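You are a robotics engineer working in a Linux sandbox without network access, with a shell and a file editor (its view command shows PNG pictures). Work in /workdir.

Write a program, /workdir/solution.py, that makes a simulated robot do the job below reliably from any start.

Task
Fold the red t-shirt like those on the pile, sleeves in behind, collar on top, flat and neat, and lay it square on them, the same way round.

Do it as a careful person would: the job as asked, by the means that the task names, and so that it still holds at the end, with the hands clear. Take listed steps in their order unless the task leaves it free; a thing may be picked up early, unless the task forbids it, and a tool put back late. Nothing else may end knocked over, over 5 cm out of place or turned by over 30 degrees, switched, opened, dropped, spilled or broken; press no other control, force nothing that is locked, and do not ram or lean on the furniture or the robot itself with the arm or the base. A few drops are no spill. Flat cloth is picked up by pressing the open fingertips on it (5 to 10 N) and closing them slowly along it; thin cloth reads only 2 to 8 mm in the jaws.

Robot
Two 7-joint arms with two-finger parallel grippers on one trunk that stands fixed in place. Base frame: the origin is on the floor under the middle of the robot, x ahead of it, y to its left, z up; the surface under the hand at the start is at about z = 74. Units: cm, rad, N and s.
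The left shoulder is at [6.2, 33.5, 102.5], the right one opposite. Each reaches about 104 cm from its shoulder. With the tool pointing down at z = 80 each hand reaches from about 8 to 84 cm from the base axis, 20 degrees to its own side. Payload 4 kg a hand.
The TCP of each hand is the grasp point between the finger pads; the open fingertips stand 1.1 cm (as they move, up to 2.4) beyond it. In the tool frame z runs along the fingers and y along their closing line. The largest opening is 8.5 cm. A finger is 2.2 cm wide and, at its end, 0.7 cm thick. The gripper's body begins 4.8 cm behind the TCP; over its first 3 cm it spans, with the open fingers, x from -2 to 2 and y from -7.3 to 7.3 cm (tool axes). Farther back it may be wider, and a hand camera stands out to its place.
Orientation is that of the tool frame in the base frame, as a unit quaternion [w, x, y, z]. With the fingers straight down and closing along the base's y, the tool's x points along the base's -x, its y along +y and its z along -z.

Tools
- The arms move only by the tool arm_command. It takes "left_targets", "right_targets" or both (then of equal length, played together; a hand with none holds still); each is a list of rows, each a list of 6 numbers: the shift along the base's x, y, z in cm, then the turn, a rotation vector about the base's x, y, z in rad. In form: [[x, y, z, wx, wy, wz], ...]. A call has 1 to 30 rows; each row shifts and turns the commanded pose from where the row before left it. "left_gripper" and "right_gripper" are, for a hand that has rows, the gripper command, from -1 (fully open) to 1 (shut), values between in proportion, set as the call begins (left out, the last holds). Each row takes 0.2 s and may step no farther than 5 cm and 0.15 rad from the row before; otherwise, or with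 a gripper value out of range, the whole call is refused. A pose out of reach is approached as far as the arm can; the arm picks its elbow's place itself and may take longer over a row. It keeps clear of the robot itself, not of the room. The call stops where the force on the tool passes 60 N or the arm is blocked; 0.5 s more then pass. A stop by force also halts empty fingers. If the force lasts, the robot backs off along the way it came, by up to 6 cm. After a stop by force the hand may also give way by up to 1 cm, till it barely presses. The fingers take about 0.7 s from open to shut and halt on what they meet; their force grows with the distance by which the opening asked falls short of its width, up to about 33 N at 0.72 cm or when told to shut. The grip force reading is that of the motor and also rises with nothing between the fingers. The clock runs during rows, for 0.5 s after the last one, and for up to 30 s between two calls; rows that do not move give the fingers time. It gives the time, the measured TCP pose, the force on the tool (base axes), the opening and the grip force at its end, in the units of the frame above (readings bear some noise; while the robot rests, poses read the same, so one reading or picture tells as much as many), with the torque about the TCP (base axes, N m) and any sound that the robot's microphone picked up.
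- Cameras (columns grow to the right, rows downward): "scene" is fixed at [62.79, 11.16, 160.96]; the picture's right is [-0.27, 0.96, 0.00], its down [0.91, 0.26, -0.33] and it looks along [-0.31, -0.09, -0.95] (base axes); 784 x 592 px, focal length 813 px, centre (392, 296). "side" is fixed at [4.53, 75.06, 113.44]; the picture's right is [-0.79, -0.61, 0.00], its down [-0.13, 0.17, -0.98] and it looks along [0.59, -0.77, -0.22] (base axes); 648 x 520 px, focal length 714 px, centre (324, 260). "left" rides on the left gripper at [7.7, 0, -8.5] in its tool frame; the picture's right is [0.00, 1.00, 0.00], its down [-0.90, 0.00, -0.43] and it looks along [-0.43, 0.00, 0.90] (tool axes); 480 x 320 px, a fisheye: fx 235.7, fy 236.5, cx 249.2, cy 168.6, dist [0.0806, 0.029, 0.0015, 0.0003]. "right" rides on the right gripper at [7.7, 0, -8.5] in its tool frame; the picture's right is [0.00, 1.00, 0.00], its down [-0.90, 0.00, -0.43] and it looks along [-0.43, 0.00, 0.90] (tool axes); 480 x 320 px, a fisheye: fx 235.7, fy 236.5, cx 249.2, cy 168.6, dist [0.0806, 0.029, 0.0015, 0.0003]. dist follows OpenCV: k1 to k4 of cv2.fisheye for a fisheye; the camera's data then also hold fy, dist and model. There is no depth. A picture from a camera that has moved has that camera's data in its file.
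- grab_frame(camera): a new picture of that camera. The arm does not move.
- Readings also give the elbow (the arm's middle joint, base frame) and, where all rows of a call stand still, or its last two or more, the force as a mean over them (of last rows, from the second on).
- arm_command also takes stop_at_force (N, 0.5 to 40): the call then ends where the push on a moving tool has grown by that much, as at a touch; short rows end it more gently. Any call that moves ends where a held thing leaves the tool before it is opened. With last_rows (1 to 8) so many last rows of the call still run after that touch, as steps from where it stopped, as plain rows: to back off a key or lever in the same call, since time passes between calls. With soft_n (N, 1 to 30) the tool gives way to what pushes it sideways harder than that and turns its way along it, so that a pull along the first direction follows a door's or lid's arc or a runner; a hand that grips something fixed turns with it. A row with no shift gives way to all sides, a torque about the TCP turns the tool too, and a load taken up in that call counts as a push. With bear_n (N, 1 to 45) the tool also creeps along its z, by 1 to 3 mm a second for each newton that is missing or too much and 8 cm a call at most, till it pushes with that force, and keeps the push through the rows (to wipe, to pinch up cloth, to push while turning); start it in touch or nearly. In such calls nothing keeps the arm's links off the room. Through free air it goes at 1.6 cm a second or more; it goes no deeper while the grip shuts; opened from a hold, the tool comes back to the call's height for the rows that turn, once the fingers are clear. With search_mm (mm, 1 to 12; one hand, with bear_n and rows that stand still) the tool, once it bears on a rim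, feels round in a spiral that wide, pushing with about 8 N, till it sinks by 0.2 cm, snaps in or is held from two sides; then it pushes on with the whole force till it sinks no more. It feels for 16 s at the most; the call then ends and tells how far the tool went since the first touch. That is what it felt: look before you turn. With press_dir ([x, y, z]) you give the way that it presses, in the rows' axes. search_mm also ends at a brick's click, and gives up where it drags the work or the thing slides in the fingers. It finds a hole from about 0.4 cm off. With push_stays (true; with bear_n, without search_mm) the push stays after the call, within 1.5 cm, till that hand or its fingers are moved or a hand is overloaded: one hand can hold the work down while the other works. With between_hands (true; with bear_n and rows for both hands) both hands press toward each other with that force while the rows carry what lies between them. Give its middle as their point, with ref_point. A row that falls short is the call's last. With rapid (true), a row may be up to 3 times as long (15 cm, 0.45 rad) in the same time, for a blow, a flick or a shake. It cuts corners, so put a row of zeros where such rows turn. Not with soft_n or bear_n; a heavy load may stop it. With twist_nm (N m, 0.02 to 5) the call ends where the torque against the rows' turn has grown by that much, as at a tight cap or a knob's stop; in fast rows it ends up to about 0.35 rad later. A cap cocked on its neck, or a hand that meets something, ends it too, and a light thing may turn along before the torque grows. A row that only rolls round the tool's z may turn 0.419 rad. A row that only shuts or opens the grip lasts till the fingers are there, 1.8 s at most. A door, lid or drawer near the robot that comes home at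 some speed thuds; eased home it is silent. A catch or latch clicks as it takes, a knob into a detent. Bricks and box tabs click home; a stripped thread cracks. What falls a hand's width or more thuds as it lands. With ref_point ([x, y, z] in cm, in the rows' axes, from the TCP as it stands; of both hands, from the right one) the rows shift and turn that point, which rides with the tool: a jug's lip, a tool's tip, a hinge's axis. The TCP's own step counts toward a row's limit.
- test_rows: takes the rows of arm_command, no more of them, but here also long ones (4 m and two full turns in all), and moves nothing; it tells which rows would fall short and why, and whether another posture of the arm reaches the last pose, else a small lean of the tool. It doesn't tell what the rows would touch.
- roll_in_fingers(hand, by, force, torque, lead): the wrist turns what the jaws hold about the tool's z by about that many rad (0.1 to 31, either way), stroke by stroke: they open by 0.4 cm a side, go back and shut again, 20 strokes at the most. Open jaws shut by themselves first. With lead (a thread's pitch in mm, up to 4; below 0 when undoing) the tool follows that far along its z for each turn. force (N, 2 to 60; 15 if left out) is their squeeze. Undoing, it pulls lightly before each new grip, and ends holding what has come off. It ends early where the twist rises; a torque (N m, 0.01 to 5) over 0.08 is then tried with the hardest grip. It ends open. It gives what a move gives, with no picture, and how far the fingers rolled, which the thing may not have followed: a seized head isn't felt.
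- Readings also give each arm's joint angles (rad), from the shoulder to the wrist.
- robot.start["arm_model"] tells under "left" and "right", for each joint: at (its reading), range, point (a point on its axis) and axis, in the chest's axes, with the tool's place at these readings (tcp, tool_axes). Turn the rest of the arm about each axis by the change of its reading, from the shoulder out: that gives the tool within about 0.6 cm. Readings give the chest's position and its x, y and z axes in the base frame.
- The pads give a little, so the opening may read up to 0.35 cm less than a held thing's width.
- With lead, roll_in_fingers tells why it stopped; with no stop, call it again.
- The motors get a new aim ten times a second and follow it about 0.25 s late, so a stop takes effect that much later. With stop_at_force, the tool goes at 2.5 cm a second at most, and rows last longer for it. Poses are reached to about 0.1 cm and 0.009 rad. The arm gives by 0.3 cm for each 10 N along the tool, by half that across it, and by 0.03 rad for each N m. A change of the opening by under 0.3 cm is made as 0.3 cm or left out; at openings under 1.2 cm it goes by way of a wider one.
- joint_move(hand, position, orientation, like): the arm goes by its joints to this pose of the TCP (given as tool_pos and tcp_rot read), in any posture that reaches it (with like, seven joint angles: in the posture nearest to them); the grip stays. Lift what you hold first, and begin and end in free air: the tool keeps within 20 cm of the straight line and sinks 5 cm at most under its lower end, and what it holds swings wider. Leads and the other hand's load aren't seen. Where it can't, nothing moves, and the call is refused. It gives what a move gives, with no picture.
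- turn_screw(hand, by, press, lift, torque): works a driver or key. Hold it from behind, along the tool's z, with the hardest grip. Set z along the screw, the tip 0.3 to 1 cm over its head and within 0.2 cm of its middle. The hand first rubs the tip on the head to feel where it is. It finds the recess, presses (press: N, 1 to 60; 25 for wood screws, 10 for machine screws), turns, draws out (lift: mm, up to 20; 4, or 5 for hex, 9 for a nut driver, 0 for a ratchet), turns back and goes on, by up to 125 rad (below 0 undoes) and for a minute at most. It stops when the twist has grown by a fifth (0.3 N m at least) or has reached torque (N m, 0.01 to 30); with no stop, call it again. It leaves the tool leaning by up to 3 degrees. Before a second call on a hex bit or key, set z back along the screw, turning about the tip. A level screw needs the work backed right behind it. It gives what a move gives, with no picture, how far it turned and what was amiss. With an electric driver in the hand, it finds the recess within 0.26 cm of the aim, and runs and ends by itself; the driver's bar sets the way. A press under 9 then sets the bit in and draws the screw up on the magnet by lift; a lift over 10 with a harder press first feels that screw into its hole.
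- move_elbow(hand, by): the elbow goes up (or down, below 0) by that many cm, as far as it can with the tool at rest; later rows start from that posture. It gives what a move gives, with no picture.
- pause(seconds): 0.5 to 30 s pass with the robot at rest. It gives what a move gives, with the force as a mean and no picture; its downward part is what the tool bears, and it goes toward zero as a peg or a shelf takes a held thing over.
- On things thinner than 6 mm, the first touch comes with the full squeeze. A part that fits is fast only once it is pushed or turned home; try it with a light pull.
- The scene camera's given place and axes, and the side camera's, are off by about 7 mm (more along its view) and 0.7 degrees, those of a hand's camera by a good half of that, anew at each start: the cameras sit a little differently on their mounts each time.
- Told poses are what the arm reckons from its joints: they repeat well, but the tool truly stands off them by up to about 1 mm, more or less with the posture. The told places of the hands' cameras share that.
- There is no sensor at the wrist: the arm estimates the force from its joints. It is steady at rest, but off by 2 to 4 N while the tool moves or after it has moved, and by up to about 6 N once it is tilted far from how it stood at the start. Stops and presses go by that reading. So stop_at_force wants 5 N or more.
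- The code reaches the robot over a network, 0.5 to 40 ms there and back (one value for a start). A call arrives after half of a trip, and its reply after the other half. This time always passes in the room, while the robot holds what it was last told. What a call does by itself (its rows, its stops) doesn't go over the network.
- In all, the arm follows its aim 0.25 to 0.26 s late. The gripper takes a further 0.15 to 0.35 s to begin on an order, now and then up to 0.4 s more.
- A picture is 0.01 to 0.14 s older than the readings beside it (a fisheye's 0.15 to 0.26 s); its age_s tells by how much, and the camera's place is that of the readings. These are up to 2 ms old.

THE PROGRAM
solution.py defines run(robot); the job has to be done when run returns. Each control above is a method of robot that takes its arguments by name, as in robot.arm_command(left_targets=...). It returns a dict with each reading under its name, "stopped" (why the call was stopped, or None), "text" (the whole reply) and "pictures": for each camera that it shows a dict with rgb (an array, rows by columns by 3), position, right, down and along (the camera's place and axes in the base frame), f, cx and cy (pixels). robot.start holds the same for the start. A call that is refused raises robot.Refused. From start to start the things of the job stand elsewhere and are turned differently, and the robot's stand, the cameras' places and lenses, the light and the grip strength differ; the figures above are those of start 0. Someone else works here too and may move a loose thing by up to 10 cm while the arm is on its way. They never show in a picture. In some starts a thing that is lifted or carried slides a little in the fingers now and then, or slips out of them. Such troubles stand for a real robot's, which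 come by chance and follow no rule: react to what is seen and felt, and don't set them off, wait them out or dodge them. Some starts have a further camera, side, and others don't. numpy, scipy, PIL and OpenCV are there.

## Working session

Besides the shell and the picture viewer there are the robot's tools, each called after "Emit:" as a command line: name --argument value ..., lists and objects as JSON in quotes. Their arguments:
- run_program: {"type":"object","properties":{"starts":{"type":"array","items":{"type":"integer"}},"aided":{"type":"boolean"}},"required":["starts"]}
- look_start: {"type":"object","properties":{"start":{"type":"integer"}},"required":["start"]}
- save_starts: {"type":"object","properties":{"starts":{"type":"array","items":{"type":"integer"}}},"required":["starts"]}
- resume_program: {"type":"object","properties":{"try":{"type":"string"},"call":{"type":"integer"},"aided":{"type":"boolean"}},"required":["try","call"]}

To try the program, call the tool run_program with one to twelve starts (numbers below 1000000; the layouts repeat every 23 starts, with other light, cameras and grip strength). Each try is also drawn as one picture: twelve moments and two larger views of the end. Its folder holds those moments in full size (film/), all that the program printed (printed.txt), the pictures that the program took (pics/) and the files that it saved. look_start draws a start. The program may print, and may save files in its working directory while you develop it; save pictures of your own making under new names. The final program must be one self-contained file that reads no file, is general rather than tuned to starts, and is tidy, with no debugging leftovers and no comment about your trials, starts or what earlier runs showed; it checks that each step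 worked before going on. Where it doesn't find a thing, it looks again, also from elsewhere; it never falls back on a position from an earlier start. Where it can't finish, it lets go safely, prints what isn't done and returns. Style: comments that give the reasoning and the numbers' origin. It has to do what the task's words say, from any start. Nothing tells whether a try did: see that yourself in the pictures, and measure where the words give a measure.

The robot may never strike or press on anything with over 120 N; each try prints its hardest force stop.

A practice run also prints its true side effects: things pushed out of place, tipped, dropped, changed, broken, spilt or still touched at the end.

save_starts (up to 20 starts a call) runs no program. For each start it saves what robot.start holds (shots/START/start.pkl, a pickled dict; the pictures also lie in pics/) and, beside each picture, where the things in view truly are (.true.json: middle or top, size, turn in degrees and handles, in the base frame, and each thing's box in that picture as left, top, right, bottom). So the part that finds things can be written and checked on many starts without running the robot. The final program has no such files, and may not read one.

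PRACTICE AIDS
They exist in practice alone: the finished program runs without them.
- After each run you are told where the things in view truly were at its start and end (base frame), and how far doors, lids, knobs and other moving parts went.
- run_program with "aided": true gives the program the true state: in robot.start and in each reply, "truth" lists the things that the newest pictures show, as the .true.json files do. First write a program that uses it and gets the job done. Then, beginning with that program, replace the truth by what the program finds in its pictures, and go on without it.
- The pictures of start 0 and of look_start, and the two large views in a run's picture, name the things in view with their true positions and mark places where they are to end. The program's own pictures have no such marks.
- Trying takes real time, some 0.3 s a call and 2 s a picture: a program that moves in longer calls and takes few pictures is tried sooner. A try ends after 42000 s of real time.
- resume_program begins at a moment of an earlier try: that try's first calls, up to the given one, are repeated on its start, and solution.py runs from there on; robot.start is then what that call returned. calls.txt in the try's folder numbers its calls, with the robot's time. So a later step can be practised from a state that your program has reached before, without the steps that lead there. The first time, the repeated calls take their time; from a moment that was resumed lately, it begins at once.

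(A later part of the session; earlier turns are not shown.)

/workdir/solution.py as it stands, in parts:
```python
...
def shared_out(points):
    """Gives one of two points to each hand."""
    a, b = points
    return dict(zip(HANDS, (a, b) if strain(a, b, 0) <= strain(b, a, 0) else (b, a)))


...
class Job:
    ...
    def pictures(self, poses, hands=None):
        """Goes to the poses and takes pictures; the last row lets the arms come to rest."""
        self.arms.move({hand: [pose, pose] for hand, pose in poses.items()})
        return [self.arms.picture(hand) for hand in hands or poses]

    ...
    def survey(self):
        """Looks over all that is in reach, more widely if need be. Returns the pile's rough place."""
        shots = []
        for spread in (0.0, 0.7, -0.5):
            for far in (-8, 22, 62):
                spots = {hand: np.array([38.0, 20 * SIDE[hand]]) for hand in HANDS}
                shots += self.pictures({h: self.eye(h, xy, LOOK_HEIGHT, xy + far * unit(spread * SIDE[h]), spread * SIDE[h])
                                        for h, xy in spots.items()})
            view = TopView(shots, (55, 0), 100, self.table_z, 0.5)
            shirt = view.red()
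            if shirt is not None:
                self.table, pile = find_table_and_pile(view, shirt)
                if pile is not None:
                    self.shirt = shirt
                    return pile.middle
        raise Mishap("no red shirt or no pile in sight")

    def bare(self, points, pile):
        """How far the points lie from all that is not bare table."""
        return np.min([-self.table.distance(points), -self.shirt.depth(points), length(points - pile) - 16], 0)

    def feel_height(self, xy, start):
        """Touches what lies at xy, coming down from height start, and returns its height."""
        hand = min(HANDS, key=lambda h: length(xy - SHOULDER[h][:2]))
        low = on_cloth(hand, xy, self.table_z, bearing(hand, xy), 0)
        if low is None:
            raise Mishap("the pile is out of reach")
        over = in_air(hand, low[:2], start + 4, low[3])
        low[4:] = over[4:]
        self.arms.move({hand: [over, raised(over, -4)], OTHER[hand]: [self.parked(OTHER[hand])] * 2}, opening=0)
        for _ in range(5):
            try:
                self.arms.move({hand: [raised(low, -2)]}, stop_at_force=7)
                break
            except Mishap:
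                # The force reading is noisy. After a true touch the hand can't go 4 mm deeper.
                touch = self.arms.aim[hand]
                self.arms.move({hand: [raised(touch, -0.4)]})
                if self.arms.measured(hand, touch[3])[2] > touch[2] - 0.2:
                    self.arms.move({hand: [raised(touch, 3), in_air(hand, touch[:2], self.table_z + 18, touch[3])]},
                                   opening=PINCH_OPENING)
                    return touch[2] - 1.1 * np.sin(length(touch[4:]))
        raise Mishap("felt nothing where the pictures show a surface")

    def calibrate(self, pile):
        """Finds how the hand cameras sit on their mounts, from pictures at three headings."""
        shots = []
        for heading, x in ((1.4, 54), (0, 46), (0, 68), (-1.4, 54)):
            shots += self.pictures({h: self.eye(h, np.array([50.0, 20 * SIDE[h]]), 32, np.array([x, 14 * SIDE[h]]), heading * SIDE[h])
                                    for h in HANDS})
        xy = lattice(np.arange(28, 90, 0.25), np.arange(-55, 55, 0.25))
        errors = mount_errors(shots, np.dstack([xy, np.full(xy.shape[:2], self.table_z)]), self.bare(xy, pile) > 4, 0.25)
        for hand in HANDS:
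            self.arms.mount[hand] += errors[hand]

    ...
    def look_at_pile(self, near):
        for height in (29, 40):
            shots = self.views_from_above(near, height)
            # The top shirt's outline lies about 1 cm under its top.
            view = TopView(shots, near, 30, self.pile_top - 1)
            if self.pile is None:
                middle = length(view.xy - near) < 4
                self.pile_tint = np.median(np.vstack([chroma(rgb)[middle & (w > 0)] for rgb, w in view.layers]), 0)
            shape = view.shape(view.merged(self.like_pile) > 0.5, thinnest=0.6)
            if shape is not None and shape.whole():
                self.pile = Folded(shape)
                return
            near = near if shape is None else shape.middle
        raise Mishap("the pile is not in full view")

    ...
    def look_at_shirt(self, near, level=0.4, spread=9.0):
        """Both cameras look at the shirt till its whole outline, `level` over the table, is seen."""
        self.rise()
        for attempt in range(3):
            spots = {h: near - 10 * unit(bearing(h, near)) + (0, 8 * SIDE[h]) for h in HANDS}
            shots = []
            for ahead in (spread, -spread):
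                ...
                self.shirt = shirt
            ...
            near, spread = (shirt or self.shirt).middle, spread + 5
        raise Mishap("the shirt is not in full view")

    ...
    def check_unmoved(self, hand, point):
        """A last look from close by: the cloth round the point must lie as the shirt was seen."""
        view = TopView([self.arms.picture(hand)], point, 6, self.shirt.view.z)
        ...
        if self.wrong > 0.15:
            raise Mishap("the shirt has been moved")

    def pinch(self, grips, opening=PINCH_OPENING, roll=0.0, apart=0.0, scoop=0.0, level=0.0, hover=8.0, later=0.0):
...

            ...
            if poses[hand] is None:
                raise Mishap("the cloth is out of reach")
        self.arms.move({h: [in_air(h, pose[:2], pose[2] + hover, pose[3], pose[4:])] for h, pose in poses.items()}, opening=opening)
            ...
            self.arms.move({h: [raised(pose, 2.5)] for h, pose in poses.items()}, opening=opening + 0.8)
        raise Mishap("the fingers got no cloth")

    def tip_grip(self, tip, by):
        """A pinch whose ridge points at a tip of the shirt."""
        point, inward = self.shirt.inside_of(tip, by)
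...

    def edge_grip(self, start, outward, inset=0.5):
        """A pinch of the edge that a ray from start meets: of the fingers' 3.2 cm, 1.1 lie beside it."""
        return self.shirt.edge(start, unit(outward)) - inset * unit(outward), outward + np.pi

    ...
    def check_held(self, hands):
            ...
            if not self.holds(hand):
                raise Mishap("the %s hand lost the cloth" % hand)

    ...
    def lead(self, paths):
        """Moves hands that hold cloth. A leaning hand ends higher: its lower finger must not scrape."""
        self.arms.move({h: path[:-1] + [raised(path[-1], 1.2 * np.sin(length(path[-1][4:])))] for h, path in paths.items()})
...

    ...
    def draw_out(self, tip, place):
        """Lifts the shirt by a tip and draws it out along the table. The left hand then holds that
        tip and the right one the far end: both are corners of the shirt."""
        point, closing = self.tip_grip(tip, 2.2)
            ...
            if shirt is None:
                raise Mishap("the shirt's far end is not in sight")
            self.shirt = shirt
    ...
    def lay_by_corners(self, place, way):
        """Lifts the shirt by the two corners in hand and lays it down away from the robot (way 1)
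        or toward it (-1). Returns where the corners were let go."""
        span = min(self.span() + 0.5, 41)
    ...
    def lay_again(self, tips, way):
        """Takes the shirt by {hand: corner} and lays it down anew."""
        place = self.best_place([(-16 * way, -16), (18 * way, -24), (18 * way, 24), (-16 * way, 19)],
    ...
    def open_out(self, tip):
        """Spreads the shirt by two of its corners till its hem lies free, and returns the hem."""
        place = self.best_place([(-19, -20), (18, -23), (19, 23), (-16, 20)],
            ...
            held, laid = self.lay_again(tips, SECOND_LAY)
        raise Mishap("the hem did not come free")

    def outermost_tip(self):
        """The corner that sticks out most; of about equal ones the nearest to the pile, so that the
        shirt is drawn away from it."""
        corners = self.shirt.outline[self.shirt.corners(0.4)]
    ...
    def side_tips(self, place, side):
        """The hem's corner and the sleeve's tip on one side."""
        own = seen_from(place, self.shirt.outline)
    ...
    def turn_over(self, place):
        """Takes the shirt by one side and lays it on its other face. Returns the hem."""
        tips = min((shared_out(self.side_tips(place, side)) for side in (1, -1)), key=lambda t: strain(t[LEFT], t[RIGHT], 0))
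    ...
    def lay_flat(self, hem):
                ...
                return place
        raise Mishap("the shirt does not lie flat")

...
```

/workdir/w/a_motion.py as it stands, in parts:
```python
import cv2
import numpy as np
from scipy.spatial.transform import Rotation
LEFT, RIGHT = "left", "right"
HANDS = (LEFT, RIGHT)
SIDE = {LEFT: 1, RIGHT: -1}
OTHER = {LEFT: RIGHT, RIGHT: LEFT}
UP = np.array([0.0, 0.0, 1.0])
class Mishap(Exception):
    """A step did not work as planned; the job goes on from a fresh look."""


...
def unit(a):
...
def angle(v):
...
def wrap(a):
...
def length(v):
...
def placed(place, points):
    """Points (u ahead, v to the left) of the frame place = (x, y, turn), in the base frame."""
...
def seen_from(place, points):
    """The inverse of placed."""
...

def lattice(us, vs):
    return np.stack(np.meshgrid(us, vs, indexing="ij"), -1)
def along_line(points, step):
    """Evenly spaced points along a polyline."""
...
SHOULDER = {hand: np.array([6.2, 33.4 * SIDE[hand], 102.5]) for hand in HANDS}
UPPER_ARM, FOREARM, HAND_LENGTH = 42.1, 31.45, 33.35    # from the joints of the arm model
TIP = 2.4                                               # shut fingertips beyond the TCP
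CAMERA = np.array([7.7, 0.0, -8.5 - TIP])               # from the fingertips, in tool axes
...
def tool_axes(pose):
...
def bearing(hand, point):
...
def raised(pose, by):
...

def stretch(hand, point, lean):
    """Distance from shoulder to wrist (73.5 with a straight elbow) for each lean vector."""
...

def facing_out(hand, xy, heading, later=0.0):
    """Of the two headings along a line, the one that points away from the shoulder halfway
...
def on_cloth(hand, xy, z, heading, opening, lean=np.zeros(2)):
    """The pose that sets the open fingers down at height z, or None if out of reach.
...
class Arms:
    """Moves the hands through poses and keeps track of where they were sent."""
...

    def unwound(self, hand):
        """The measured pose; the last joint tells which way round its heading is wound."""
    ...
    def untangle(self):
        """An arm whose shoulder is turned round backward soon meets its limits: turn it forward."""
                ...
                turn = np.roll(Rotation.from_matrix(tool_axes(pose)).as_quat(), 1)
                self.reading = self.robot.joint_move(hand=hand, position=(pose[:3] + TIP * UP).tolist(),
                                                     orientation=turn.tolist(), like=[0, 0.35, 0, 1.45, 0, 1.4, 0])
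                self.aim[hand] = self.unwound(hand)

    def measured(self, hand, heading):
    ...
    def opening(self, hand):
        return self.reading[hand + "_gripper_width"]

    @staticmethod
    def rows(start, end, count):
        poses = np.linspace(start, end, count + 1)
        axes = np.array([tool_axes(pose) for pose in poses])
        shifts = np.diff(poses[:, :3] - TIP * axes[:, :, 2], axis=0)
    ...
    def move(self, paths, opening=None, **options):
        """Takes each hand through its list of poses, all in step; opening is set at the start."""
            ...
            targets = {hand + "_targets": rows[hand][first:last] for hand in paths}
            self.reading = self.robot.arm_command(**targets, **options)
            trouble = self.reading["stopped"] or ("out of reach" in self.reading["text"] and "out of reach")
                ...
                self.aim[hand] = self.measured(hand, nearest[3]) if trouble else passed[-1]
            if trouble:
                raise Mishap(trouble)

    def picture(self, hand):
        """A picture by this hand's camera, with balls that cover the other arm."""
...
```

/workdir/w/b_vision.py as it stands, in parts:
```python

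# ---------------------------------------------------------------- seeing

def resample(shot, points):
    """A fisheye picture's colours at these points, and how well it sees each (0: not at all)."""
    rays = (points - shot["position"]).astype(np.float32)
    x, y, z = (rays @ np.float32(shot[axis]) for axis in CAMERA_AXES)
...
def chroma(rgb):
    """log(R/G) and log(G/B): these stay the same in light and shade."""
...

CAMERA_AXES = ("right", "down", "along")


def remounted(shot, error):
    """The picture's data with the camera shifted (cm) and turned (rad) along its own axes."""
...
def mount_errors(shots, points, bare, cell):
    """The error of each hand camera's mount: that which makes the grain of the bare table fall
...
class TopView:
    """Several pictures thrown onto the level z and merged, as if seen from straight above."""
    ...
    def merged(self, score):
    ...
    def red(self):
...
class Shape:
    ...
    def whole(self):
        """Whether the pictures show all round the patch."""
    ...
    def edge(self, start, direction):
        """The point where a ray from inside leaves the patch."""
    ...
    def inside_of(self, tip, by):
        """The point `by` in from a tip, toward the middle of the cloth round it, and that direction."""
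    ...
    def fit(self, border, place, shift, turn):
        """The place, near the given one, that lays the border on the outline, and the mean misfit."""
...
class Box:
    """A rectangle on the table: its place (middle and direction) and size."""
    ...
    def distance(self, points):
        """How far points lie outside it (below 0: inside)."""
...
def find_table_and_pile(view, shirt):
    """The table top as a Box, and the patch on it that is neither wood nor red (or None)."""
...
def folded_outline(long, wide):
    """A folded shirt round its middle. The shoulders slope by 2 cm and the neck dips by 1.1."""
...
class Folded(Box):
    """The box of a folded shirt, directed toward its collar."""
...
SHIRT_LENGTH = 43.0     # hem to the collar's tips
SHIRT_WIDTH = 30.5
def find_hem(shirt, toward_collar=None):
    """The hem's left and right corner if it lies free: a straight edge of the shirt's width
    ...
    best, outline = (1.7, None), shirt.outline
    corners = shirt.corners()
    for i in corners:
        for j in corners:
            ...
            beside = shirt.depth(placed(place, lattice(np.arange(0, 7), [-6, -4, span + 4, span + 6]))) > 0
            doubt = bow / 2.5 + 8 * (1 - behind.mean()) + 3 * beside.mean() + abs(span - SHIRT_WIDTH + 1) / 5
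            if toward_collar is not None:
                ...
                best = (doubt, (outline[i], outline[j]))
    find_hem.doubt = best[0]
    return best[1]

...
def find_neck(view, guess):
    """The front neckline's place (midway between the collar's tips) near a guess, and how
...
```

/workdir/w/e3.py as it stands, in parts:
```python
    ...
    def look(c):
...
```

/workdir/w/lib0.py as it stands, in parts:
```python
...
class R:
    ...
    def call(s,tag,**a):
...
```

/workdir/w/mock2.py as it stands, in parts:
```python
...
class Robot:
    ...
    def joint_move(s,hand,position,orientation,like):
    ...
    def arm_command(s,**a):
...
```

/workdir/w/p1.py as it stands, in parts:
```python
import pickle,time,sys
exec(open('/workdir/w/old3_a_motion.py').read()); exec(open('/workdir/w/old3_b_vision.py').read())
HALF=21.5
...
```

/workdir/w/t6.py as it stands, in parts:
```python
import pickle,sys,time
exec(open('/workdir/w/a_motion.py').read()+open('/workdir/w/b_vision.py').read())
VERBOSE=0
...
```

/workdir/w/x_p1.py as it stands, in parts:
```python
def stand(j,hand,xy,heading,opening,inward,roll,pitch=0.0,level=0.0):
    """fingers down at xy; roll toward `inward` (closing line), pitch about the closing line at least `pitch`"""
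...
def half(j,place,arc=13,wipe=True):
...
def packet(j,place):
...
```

View /workdir/w/s.png

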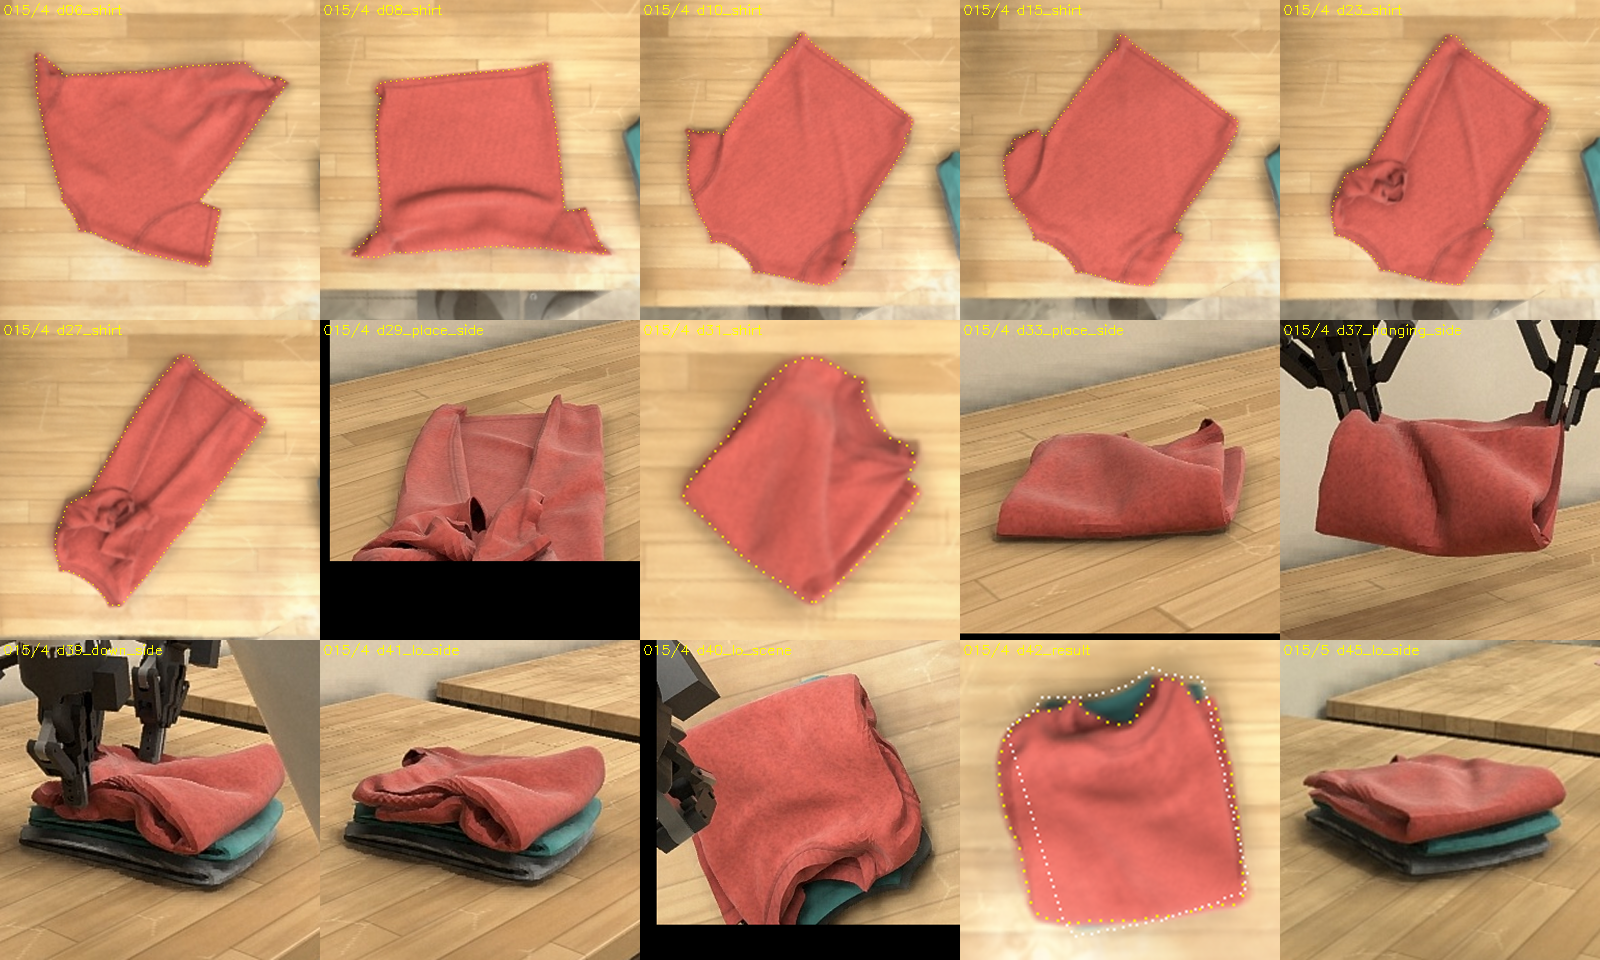

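```bash
cd /workdir; for d in runs/015_*; do echo "$d $(grep '^layout' $d/log.txt | cut -c1-200)"; grep -E '^   = place .*(size|edges)|^   = lo' $d/log.txt | tail -3 | sed 's/TRUTH.*top/top/' | cut -c1-220; done
```

```text
runs/015_start0 layout 0 {'TRANSFER': 'sides', 'SCOOP': 0.3, 'BITE': 3.0}
runs/015_start1 layout 1 {'TRANSFER': 'sides', 'SCOOP': 0.0, 'BITE': 3.0, 'SPREAD_V': 14.5, 'CUFF_AT': 2.0, 'PAT': True}
runs/015_start11 layout 11 {'SCOOP': 0.0, 'BITE': 3.2, 'SPREAD_V': 14.5, 'CUFF_ARC': 0.9}
runs/015_start12 layout 12 {'SINGLE': True, 'SCOOP': 1.0, 'SPREAD_V': 10.5, 'CUFF_AT': 2.0, 'OVERSHOOT': 0.5}
   = place [50.96, -6.59, -1.18] misfit 0.86 edges [[14.0, 9.3], [18.7, 9.7], [12.6, 8.2], [9.8, 9.3], [7.0, 9.5]] top 78.2
   = place [60.69, -18.51, -1.13] misfit 0.92 size [21.85, 31.38] hem [6.54, -4.85] edges [[3.3, 14.1], [15.6, 15.2], [12.5, 15.7]] top 78.3
   = lo [-13.72, -10.93] hi [9.23, 7.08] pile [10.8, 8.97] area 299.08 top 84.9
runs/015_start13 layout 13 {'SCOOP': 0.6, 'BITE': 3.5, 'SPREAD_LIFT': 13.0, 'HALF_ARC': 8.0}
   = place [65.22, -31.56, 0.76] misfit 0.2 edges [[9.5, 15.0], [10.3, 15.5], [10.0, 15.3], [10.3, 19.3], [10.2, 15.4]] top 78.6
   = place [64.85, -31.89, 0.76] misfit 0.47 edges [[9.4, 13.2], [9.9, 11.9], [9.3, 9.5], [9.2, 8.7], [9.0, 8.7]] top 77.7
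   = place [77.66, -22.91, 0.74] misfit 0.7 size [23.9, 24.06] hem [5.88, 2.39] edges [[11.8, 5.6], [11.7, 12.4], [11.6, 9.6]] top 78.7
runs/015_start14 layout 14 {'SCOOP': 0.6, 'SPREAD_V': 14.5, 'SPREAD_LIFT': 13.0, 'WIPE': 5.0, 'OVERSHOOT': 0.5, 'HALF_ARC': 2.5}
   = place [59.85, 23.67, -0.64] misfit 0.26 edges [[10.0, 9.5], [10.2, 9.5], [9.8, 9.4], [9.2, 9.1], [9.0, 8.9]] top 78.3
   = place [72.93, 14.13, -0.74] misfit 0.44 size [21.3, 21.9] hem [5.22, 0.25] edges [[9.8, 10.5], [10.3, 9.8], [10.2, 9.2]] top 78.1
   = lo [-9.42, -8.86] hi [11.38, 10.38] pile [10.81, 8.98] area 343.4 top 82.9
runs/015_start19 layout 19 {'SCOOP': 1.0, 'BITE': 2.0, 'CUFF_ARC': 0.9, 'CUFF_AT': 2.0, 'HEM_SLACK': 2.0, 'CUFF_SLACK': 1.5}
   = place [62.93, 37.74, -0.45] misfit 0.78 edges [[15.4, 12.5], [12.4, 13.7], [9.1, 9.4], [9.4, 9.4], [8.7, 10.1]] top 78.2
   = place [77.26, 30.79, -0.56] misfit 0.92 size [22.9, 29.64] hem [5.53, 0.63] edges [[10.4, 10.1], [14.2, 15.2], [11.3, 13.2]] top 78.4
   = lo [-11.66, -11.04] hi [10.33, 8.81] pile [10.79, 8.95] area 311.92 top 85.3
runs/015_start2 layout 2 {'SCOOP': 0.6}
   = place [58.22, 12.44, -0.58] misfit 0.18 edges [[10.1, 15.2], [11.0, 15.2], [10.9, 15.3], [10.9, 19.0], [10.7, 15.7]] top 77.1
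   = place [58.74, 12.41, -0.62] misfit 0.3 edges [[9.5, 9.5], [10.2, 9.7], [9.8, 9.4], [9.3, 9.4], [9.0, 9.2]] top 77.0
   = place [72.06, 4.09, -0.68] misfit 0.42 size [23.41, 20.39] hem [5.97, -0.53] edges [[8.1, 9.9], [10.0, 9.9], [10.0, 10.1]] top 78.3
runs/015_start22 layout -1 {}
   = place [67.26, 13.89, -0.7] misfit 0.22 edges [[10.8, 15.2], [10.6, 15.3], [9.9, 15.5], [10.0, 18.4], [10.0, 15.1]] top 78.5
   = place [68.15, 13.7, -0.69] misfit 0.27 edges [[9.1, 9.2], [9.4, 9.7], [9.2, 10.0], [9.3, 9.3], [9.2, 8.9]] top 78.5
   = place [81.98, 3.76, -0.76] misfit 0.38 size [23.85, 20.23] hem [4.77, -0.7] edges [[9.1, 9.2], [9.7, 9.4], [9.7, 10.4]] top 78.2
runs/015_start3 layout 3 {'SCOOP': 0.0, 'BITE': 2.6, 'SPREAD_V': 16.0, 'WIPE': 2.5, 'OVERSHOOT': 0.5}
   = place [55.37, 12.22, -0.61] misfit 0.48 edges [[11.3, 9.5], [10.9, 9.4], [10.0, 9.5], [9.4, 9.5], [10.1, 9.6]] top 78.0
   = place [67.84, 4.9, -0.7] misfit 0.24 size [23.07, 21.57] hem [7.15, -0.47] edges [[10.5, 10.2], [10.6, 10.4], [10.4, 10.6]] top 77.6
   = lo [-12.5, -8.01] hi [9.05, 11.46] pile [10.88, 9.01] area 337.08 top 83.6
runs/015_start4 layout 4 {'TRANSFER': 'sides', 'SCOOP': 0.6, 'BITE': 2.6, 'SPREAD_V': 10.5, 'CUFF_ARC': 0.9, 'HALF_ARC': 8.0}
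   = place [63.48, 17.93, -0.64] misfit 0.35 edges [[9.5, 9.8], [9.8, 9.7], [8.9, 9.5], [9.1, 8.9], [8.4, 8.6]] top 77.9
   = place [75.88, 8.86, -0.73] misfit 0.4 size [22.73, 20.63] hem [5.93, 0.39] edges [[10.2, 7.7], [10.0, 10.0], [9.6, 9.8]] top 79.1
   = lo [-11.14, -9.46] hi [9.8, 10.97] pile [10.91, 8.97] area 371.84 top 83.0
runs/015_start5 layout 5 {'SINGLE': True, 'TRANSFER': 'sides', 'SCOOP': 0.3, 'BITE': 2.2, 'SPREAD_LIFT': 22.0, 'CUFF_ARC': 0.45, 'OVERSHOOT': 0.5}
   = place [55.93, 13.78, -0.6] misfit 0.45 edges [[9.5, 9.8], [9.6, 12.0], [9.3, 9.4], [8.6, 9.0], [7.9, 8.9]] top 78.9
   = place [67.46, 4.56, -0.56] misfit 0.55 size [23.38, 22.35] hem [6.91, 0.86] edges [[9.0, 7.2], [10.7, 10.6], [10.8, 11.3]] top 77.7
   = lo [-11.21, -12.53] hi [11.86, 10.91] pile [10.78, 8.95] area 462.76 top 81.9
```

```bash
cd /workdir/w; python - <<'EOF'
s=open('a_motion.py').read()
s='''"""Folds the red t-shirt and lays it on the pile.

The heap is drawn out and spread by its corners till the hem lies free. Hung by the hem, the shirt
is laid flat on its face. Both sides are folded onto its back and the shoulders onto the hem, and
both hands carry it to the pile. Lengths are in cm, angles in rad.
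"""
'''+s
s=s.replace('''    """A step did not work as planned; the job goes on from a fresh look."""
''','''    """A step did not work as planned; the job starts again from a fresh look."""


class Missed(Mishap):
    """The cloth was not where the fingers went for it; the step can be tried again."""


def require(condition, otherwise):
    if not condition:
        raise Mishap(otherwise)
''')
a=s.index('def stretch('); b=s.index('def facing_out(')
s=s[:a]+'''def nearer_hand(point):
    return min(HANDS, key=lambda hand: length(point - SHOULDER[hand][:2]))


def wrist(point, lean):
    tilt = length(lean)[..., None]
    return point - HAND_LENGTH * np.concatenate([lean * np.sinc(tilt / np.pi), -np.cos(tilt)], -1)


def stretch(hand, point, lean):
    """Distance from shoulder to wrist: 73.5 with a straight elbow."""
    return length(wrist(point, lean) - SHOULDER[hand])


def cramp(hand, point, lean):
    """How far the wrist is too near. The elbow shuts at 30 cm, and an upright upper arm makes
    the shoulder spin round: the wrist keeps 7.5 cm more than a forearm from that elbow."""
    arm = wrist(point, lean) - SHOULDER[hand]
    return np.maximum(np.maximum(33 - length(arm), FOREARM + 7.5 - length(arm - UPPER_ARM * UP)), 0)


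def in_air(hand, xy, z, heading, lean=(0.0, 0.0)):
    """The pose at a point with the given lean, changed along the arm as little as reach allows."""
    point, extra = np.r_[xy, z], np.arange(-0.9, 1.8, 0.01)
    leans = lean + extra[:, None] * unit(bearing(hand, xy))
    need = stretch(hand, point, leans)
    beyond = np.maximum(need - max(69.0, need.min() + 0.6), 0) + cramp(hand, point, leans)
    return np.r_[point, heading, leans[np.argmin(beyond + np.abs(extra))]]


'''+s[b:]
s=s.replace('''                self.reading = self.robot.joint_move(hand=hand, position=(pose[:3] + TIP * UP).tolist(),
                                                     orientation=turn.tolist(), like=[0, 0.35, 0, 1.45, 0, 1.4, 0])
''','''                self.call(self.robot.joint_move, hand=hand, position=(pose[:3] + TIP * UP).tolist(),
                          orientation=turn.tolist(), like=[0, 0.35, 0, 1.45, 0, 1.4, 0])
''')
s=s.replace('''    def unwound(self, hand):''','''    def call(self, control, **arguments):
        try:
            self.reading = control(**arguments)
        except self.robot.Refused as refusal:
            raise Mishap("a move was refused: %s" % refusal) from None

    def unwound(self, hand):''')
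s=s.replace("self.reading = self.robot.arm_command(**targets, **options)","self.call(self.robot.arm_command, **targets, **options)")
s=s.replace('''            if trouble:
                raise Mishap(trouble)
''','''            require(not trouble, trouble)
''')
s=s.replace('''        return self.reading[hand + "_gripper_width"]
''','''        return self.reading[hand + "_gripper_width"]

    def holds(self, hand):
        """Shut fingers read 0 when empty, and from 0.07 to 1 with cloth between them."""
        return 0.03 < self.opening(hand) < 1.8
''')
open('a_motion.py','w').write(s)
s=open('b_vision.py').read()
s=s.replace("    find_hem.doubt = best[0]\n","").replace("    corners = shirt.corners()\n","    corners = shirt.corners(0.6)\n").replace("bow / 2.5 +","bow / 3 +")
s=s.replace('''CAMERA_AXES = ("right", "down", "along")


''','').replace('''# ---------------------------------------------------------------- seeing
''','''# ---------------------------------------------------------------- seeing

CAMERA_AXES = ("right", "down", "along")

''')
open('b_vision.py','w').write(s)
EOF
cat > c_job.py <<'EOF'


# ---------------------------------------------------------------- planning
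# A cost tells, for each of many places of the shirt, how awkward a step is: 0 is easy, 10 is hard.
# The shirt's place is its middle, directed from the collar to the hem.

TABLE_Z = 74.0          # as the task gives it; good enough for planning, and felt before any pinch
HALF = SHIRT_LENGTH / 2
CUFF_SLANT = 0.3        # the sleeves' ends face this far from square, toward the hem
SLANT_COST = 1.5
DRAWS = (0, 4, 8, 12)


def posture(hand, xy, height=0.0, inward=None, roll=0.0):
    """The cost of having the fingertips at the points xy, and points along the arm there.
    A hand that pinches along the direction `inward` may lean for reach only square to it."""
    tip, tilts = np.c_[xy, np.full(len(xy), TABLE_Z + height)], np.arange(0, 1.35, 0.05)
    way = bearing(hand, xy) if inward is None else facing_out(hand, xy, inward + np.pi / 2)
    leans = tilts[:, None, None] * unit(way) + (0 if inward is None else roll * unit(inward))
    best = np.argmin(np.maximum(stretch(hand, tip, leans), 70.5), 0)
    joint = wrist(tip, leans[best, np.arange(len(xy))])
    reach = length(joint - SHOULDER[hand])
    # The arm keeps its elbow up, in the upright plane through shoulder and wrist.
    arm = (joint - SHOULDER[hand]) / reach[:, None]
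    above = UP - arm * arm[:, 2:]
    bend = np.arccos(np.minimum((reach ** 2 + UPPER_ARM ** 2 - FOREARM ** 2) / (2 * reach * UPPER_ARM), 1))[:, None]
    elbow = SHOULDER[hand] + UPPER_ARM * (np.cos(bend) * arm + np.sin(bend) * above / length(above)[:, None])
    limb = np.concatenate([np.linspace(tip, joint, 5)[1:], np.linspace(joint, elbow, 5)[1:]])
    # Pinches are sure up to a lean of 0.3 rad; held cloth minds a lean less.
    cost = (np.maximum(tilts[best] - (0.6 if height else 0.3), 0) / 0.25) ** 2
    return cost + 3 * np.maximum(reach - 70.5, 0) ** 2 + (np.maximum(34 - reach, 0) / 4) ** 2, limb


def strain(postures):
    """The cost of {hand: posture}. The arms are up to 15 cm thick, and must not cross."""
    (left_cost, left), (right_cost, right) = postures[LEFT], postures[RIGHT]
    gap = length(left[:, None] - right).min((0, 1))
    crossed = np.all([bearing(hand, right[3]) > bearing(hand, left[3]) for hand in HANDS], 0)
    return left_cost + right_cost + (np.maximum(15 - gap, 0) / 1.5) ** 2 + 100 * crossed


def strain_at(points):
    """The cost of pinching at {hand: point}."""
    return strain({hand: posture(hand, point[None]) for hand, point in points.items()})[0]


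def shared_out(points):
    """Gives one of two points to each hand."""
    return min((dict(zip(HANDS, order)) for order in (points, points[::-1])), key=strain_at)


def side_by_side(places, u, v, height=0.0, inward=None, roll=0.0):
    """The cost of the hands at (u, v) and (u, -v); `inward` is the left one's, from the axis."""
    return strain({hand: posture(hand, placed(places, (u, side * v)), height,
                                 None if inward is None else places[:, 2] + side * inward, roll)
                   for hand, side in SIDE.items()})


def side_fold_costs(places, side):
    """The cost of a side fold for each (hand at the cuff, slant of the pinch at the hem's corner).
    That corner can be taken by its side edge (slant 0), by the hem (1.5) or in between."""
    inward, costs = places[:, 2] - side * np.pi / 2, {}

    def at(u, v):
        return placed(places, (u, side * v))

    for hand, other in OTHER.items():
        cuff = posture(hand, at(-7, 21), 0, inward - side * CUFF_SLANT)
        end = strain({hand: posture(hand, at(-7, -2), 2), other: posture(other, at(19.5, 5.5), 2)})
        for slant in (0, 0.4, 0.8, 1.15, 1.5):
            hem = posture(other, at(19.1 + 1.3 * slant, 14.7 - 1.3 * slant), 0, inward - side * slant)
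            costs[hand, slant] = strain({hand: cuff, other: hem}) + end + SLANT_COST * slant
    return costs


def least(costs):
    return np.min(list(costs.values()), 0)


def cheapest(costs):
    return min(costs, key=lambda choice: costs[choice][0])


def mirrored(half):
    return half + [(u, -v) for u, v in half[::-1]]


class Planner:
    """Chooses where on the table to work."""

    def __init__(self, table, pile):
        self.table, self.pile = table, pile

    def crowding(self, places, points):
        """The cost of having cloth at these points: it should lie 4 cm from the pile and the
        table's edge, and 11 cm (a hand with its camera) from the edges where walls may stand."""
        facing_robot = np.argmin(np.cos(self.table.place[2] + np.arange(4) * np.pi / 2))
        cost = 0
        for point in points:
            spot = placed(places, point)
            own = seen_from(self.table.place, spot)
            edges = np.hstack([(self.table.long / 2, self.table.wide / 2) - sign * own for sign in (1, -1)])
            room = np.minimum(edges.min(1), self.pile.distance(spot) - 1)
            cost = cost + (np.maximum(4 - room, 0) / 2.5) ** 2 + 2 * np.maximum(-room, 0) ** 2
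            cost = cost + (np.maximum(11 - np.delete(edges, facing_robot, 1).min(1), 0) / 3) ** 2
        return cost

    def best_place(self, cloth, *steps):
        """The cheapest place for the outline `cloth`; each step is a function that gives costs."""
        grid = np.meshgrid(np.arange(34, 86, 2.0), np.arange(-60, 61, 2.0), np.arange(-1.4, 1.41, 0.1))
        places, outline = np.stack(grid, -1).reshape(-1, 3), along_line(cloth + cloth[:1], 7)
        cost = 0.3 * np.abs(places[:, 2]) + self.crowding(places, np.vstack([outline, outline[::3] / 2, [(0, 0)]]))
        for step in steps:
            hopeful = cost < cost.min() + 25
            places = places[hopeful]
            cost = cost[hopeful] + step(places)
        return places[np.argmin(cost)]

    def fold_costs(self, places):
        """The cost of all folds for each (side folded first, how far the shirt is drawn that way
        before it). Drawing it nearer brings the other side within reach of both hands."""
        costs = {}
        for side in (1, -1):
            first = least(side_fold_costs(places, side))
            for draw in DRAWS:
                drawn = np.c_[placed(places, (0, side * draw)), places[:, 2]]
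                sides = np.maximum(first, least(side_fold_costs(drawn, side))) + least(side_fold_costs(drawn, -side))
                room = self.crowding(drawn, along_line([(HALF + 2, side * 9.5), (-HALF, side * 9.5)], 7))
                in_half = side_by_side(drawn, -19, 7.5, 0, 0) + side_by_side(drawn, 22, 7.5, 2)
                lift = side_by_side(drawn, 17, 8.5, 0, -np.pi / 2, SIDE_ROLL)
                costs[side, draw] = sides + room + in_half + lift + 0.15 * draw
        return costs


# ---------------------------------------------------------------- the job

PINCH_OPENING = 3.2     # gathers a ridge 1.5 cm high, which is enough to carry the shirt
SPREAD_V = 16.5
SPREAD_LIFT = 10.0
SPREAD_LEAN = 0.2
LINE = -0.1
HEM_SLACK = 1.0
CUFF_SLACK = 0.5
CUFF_ARC = 0.7
CUFF_AT = -9.6
WIPE = 2.5
SIDE_WIPE = 3.5
CREASE = 2.1
HALF_ARC = 6.8
SIDE_ROLL = 0.28
SIDE_OPENING = 4.0
SCOOP = 0.4
PITCH = 0.3


class Job:
    def __init__(self, robot):
        self.arms = Arms(robot)
        self.table_z = TABLE_Z
        self.table = self.pile = self.pile_top = self.pile_tint = None
        self.shirt = None       # its outline, as last seen
        self.place = None       # where it lies or is to be laid
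        self.folded = []        # the sides that are folded in
        self.packet = None      # its box, once it is folded in half

    @property
    def planner(self):
        return Planner(self.table, self.pile)

    # ------------------------------------------------------------ looking

    def parked(self, hand):
        return in_air(hand, SHOULDER[hand][:2] + (34, 12 * SIDE[hand]), self.table_z + 22, 0)

    def eye(self, hand, xy, height, target, heading):
        """The pose at xy, or as near as the arm easily gets, whose camera shows the target."""
        pose = np.r_[xy, self.table_z + height, heading, 0, 0]
        for _ in range(80):
            ray = np.r_[target, self.table_z] - pose[:3] - tool_axes(pose) @ CAMERA
            # The middle of what the fingers leave free lies 0.12 rad behind their own direction.
            pose[4:] = unit(angle(ray)) * np.arctan2(length(ray[:2]), -ray[2]) + 0.12 * unit(heading)
            if cramp(hand, pose[:3], pose[4:]) > 0:
                pose[0] += 0.5
            elif stretch(hand, pose[:3], pose[4:]) > 70:
                pose[:2] -= 0.5 * unit(bearing(hand, pose))
        return pose

    def pictures(self, poses, hands=HANDS):
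        """Goes to the poses and takes pictures; the last row lets the arms come to rest."""
        self.arms.move({hand: [pose, pose] for hand, pose in poses.items()})
        return [self.arms.picture(hand) for hand in hands]

    def from_above(self, target, height, aheads, turns=(0,)):
        """Pictures by the nearer hand, centred so far ahead of the target, at headings so far from its arm's."""
        self.rise()
        hand, shots = nearer_hand(target), []
        for heading in bearing(hand, target) + np.array(turns):
            for ahead in aheads:
                centre = target + ahead * unit(heading)
                eye = self.eye(hand, centre - (CAMERA[0] + 0.3 * ahead) * unit(heading), height, centre, heading)
                shots += self.pictures({hand: eye, OTHER[hand]: self.parked(OTHER[hand])}, [hand])
        return shots

    def rise(self):
        """Lifts the empty hands clear of everything on the table."""
        aims = self.arms.aim
        low = [hand for hand in HANDS if aims[hand][2] < self.table_z + 12]
        if low:
            self.arms.move({h: [in_air(h, aims[h][:2], self.table_z + 14, aims[h][3], aims[h][4:])] for h in low})
        self.arms.untangle()

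    def survey(self):
        """Looks over all that is in reach, more widely if need be. Returns the pile's rough place."""
        self.rise()
        shots, spots = [], {hand: np.array([38.0, 20 * SIDE[hand]]) for hand in HANDS}
        for spread in (0.0, 0.7, -0.5):
            for far in (-8, 22, 62):
                shots += self.pictures({h: self.eye(h, xy, 38, xy + far * unit(spread * SIDE[h]), spread * SIDE[h])
                                        for h, xy in spots.items()})
            view = TopView(shots, (55, 0), 100, self.table_z, 0.5)
            shirt = view.red()
            if shirt is not None:
                self.table, pile = find_table_and_pile(view, shirt)
                if pile is not None:
                    self.shirt = shirt
                    return pile.middle
        raise Mishap("no red shirt or no pile in sight")

    def bare(self, points, pile):
        """How far the points lie from all that is not bare table."""
        return np.min([-self.table.distance(points), -self.shirt.depth(points), length(points - pile) - 16], 0)

    def feel_height(self, xy, start):
        """Touches what lies at xy, coming down from height start, and returns its height."""
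        hand = nearer_hand(xy)
        low = on_cloth(hand, xy, self.table_z, bearing(hand, xy), 0)
        require(low is not None, "the pile is out of reach")
        over = in_air(hand, low[:2], start + 4, low[3])
        low[4:] = over[4:]
        self.arms.move({hand: [over, raised(over, -4)], OTHER[hand]: [self.parked(OTHER[hand])] * 2}, opening=0)
        for _ in range(5):
            try:
                self.arms.move({hand: [raised(low, -2)]}, stop_at_force=7)
                break
            except Mishap:
                # The force reading is noisy. After a true touch the hand can't go 4 mm deeper.
                touch = self.arms.aim[hand]
                self.arms.move({hand: [raised(touch, -0.4)]})
                if self.arms.measured(hand, touch[3])[2] > touch[2] - 0.2:
                    self.arms.move({hand: [raised(touch, 3), in_air(hand, touch[:2], self.table_z + 18, touch[3])]},
                                   opening=PINCH_OPENING)
                    return touch[2] - 1.1 * np.sin(length(touch[4:]))
        raise Mishap("felt nothing where the pictures show a surface")

    def calibrate(self, pile):
        """Finds how the hand cameras sit on their mounts, from pictures at three headings."""
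        shots = []
        for heading, x in ((1.4, 54), (0, 46), (0, 68), (-1.4, 54)):
            shots += self.pictures({h: self.eye(h, (50, 20 * side), 32, (x, 14 * side), heading * side)
                                    for h, side in SIDE.items()})
        xy = lattice(np.arange(28, 90, 0.25), np.arange(-55, 55, 0.25))
        points = np.dstack([xy, np.full(xy.shape[:2], self.table_z)])
        for hand, error in mount_errors(shots, points, self.bare(xy, pile) > 4, 0.25).items():
            self.arms.mount[hand] += error

    def like_pile(self, rgb):
        return np.clip(1.5 - length(chroma(rgb) - self.pile_tint) / 0.28, 0, 1)

    def look_at_pile(self, near):
        """Finds the pile's top shirt. Pictures from opposite sides cancel what error the camera still has."""
        for height in (29, 40):
            # The shirt's outline lies about 1 cm under its top.
            view = TopView(self.from_above(near, height, (-4, 4), (1.4, -1.4)), near, 30, self.pile_top - 1)
            if self.pile is None:
                middle = length(view.xy - near) < 4
                self.pile_tint = np.median(np.vstack([chroma(rgb)[middle & (w > 0)] for rgb, w in view.layers]), 0)
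            shape = view.shape(view.merged(self.like_pile) > 0.5, thinnest=0.6)
            if shape is not None and shape.whole():
                self.pile = Folded(shape)
                return
            near = near if shape is None else shape.middle
        raise Mishap("the pile is not in full view")

    def look_at_shirt(self, near, level=0.4, spread=11):
        """Looks till the shirt's whole outline, `level` over the table, is seen. From 38 cm up,
        a picture spans 42 cm; `spread` is how far the pictures lie to either side of the middle."""
        for _ in range(3):
            shots = self.from_above(near, 38, sorted({-spread, spread}))
            shirt = TopView(shots, near, 42, self.table_z + level).red()
            if shirt is not None and shirt.whole():
                self.shirt = shirt
                return shirt
            if shirt is None:
                self.survey()
            near, spread = (shirt or self.shirt).middle, spread + 5
        raise Mishap("the shirt is not in full view")

    def get_bearings(self):
        near = self.survey()
        spots = lattice(np.arange(30, 70, 2), np.arange(-50, 50, 2)).reshape(-1, 2)
        reach = np.min([length(spots - SHOULDER[hand][:2]) for hand in HANDS], 0)
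        spot = spots[np.argmax(np.minimum(self.bare(spots, near), 12) - np.abs(reach - 50) / 10)]
        self.table_z = self.feel_height(spot, self.table_z + 4)
        self.pile_top = self.feel_height(near, self.table_z + 12)
        require(self.pile_top > self.table_z + 1, "the pile is not where it was seen")
        self.calibrate(near)
        self.look_at_pile(near)

    # ------------------------------------------------------------ handling cloth

    def check_unmoved(self, hand, point):
        """A last look from close by: the cloth round the point must lie as the shirt was seen."""
        view = TopView([self.arms.picture(hand)], point, 6, self.shirt.view.z)
        seen = (view.weight > 0) & (length(view.xy - point) < 5.5)
        depth = self.shirt.depth(view.xy)
        wrong = np.where(view.merged(redness) > 0.5, depth < -1.5, depth > 1.5)
        if wrong[seen].sum() > 0.15 * seen.sum():
            raise Missed("the shirt has been moved")

    def pinch(self, grips, opening=PINCH_OPENING, roll=0.0, apart=0.0, scoop=0.0, level=0.0, later=None):
        """Pinches the cloth at {hand: (point, direction of the closing line)}, `level` over the table.

        At an edge that direction points inward, and `roll` brings the outer finger down to the
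        table while the inner one stands on the cloth. With scoop = 1 only the outer one travels.
        `apart` leans the hands away from each other, and `later` is {hand: the turn that follows}.
        """
        poses, shifts, middle = {}, {}, np.mean([xy for xy, _ in grips.values()], 0)
        for hand, (xy, inward) in grips.items():
            lean = roll * unit(inward) + apart * unit(angle(middle - xy))
            heading = facing_out(hand, xy, inward + np.pi / 2, later[hand] if later else 0)
            poses[hand] = on_cloth(hand, xy, self.table_z + level, heading, opening, lean)
            shifts[hand] = opening / 2 * np.r_[scoop * unit(inward), -0.5 * np.sin(roll), 0, 0, 0]
            require(poses[hand] is not None, "the cloth is out of reach")
            require(level > 1 or self.pile.distance(xy) > 2.5, "the cloth lies too near the pile")
        self.arms.move({h: [in_air(h, pose[:2], pose[2] + 10, pose[3], pose[4:])] for h, pose in poses.items()},
                       opening=opening)
        for hand, (xy, _) in grips.items():
            self.check_unmoved(hand, xy)
        # At table height the tips press 5 to 10 N through the cloth; each mm deeper adds 3 N.
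        for deeper in (0.0, 0.2, 0.4):
            self.arms.move({h: [raised(pose, up) for up in (2.5, 0.6, -deeper)] for h, pose in poses.items()})
            shares = (0.4, 0.8, 1, 1, 1) if scoop else (0,)
            self.arms.move({h: [self.arms.aim[h] + share * shifts[h] for share in shares] for h in poses}, opening=0)
            poses = {h: pose for h, pose in poses.items() if not self.arms.holds(h)}
            if not poses:
                return
            self.arms.move({h: [raised(pose, 2.5)] for h, pose in poses.items()}, opening=opening + 0.8)
        raise Missed("the fingers got no cloth")

    def tip_grip(self, tip, by=2.0):
        """A pinch whose ridge points at a tip of the shirt."""
        point, inward = self.shirt.inside_of(tip, by)
        return point, inward + np.pi / 2

    def edge_grip(self, start, outward, inset=0.5):
        """A pinch of the edge that a ray from start meets: of the fingers' 3.2 cm, 1.1 lie beside it."""
        return self.shirt.edge(start, unit(outward)) - inset * unit(outward), outward + np.pi

    def lead(self, paths):
        """Moves hands that hold cloth. A leaning hand ends higher: its lower finger must not scrape."""
        self.arms.move({h: path[:-1] + [raised(path[-1], 1.2 * np.sin(length(path[-1][4:])))] for h, path in paths.items()})
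        for hand in paths:
            require(self.arms.holds(hand), "the %s hand lost the cloth" % hand)

    def course(self, stations, apart=0.0, pitch=0.0):
        """The paths of both hands through stations (frame, span, height over the table). They
        stand side by side in each frame and turn with it, so the cloth is not twisted."""
        here = np.r_[self.between(), self.span(), 0, 0]
        start, headings = here[2], {hand: self.arms.aim[hand][3] for hand in HANDS}
        here[4:] = [self.arms.aim[hand][2] for hand in HANDS]
        paths = {hand: [] for hand in HANDS}
        for frame, span, height in stations:
            there = np.r_[frame[:2], here[2] + wrap(frame[2] - here[2]), span, [self.table_z + height] * 2]
            change = there - here
            far = np.hypot(length(change[:2]) + abs(change[2]) * span / 2, np.abs(change[4:]).max())
            for state in np.linspace(here, there, int(far / 4.3) + 2)[1:]:
                for hand, z in zip(HANDS, state[4:]):
                    outward = SIDE[hand] * unit(state[2] + np.pi / 2)
                    paths[hand].append(in_air(hand, state[:2] + state[3] / 2 * outward, z, headings[hand] + state[2] - start,
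                                              pitch * unit(state[2]) - apart * outward))
            here = there
        return paths

    def between(self):
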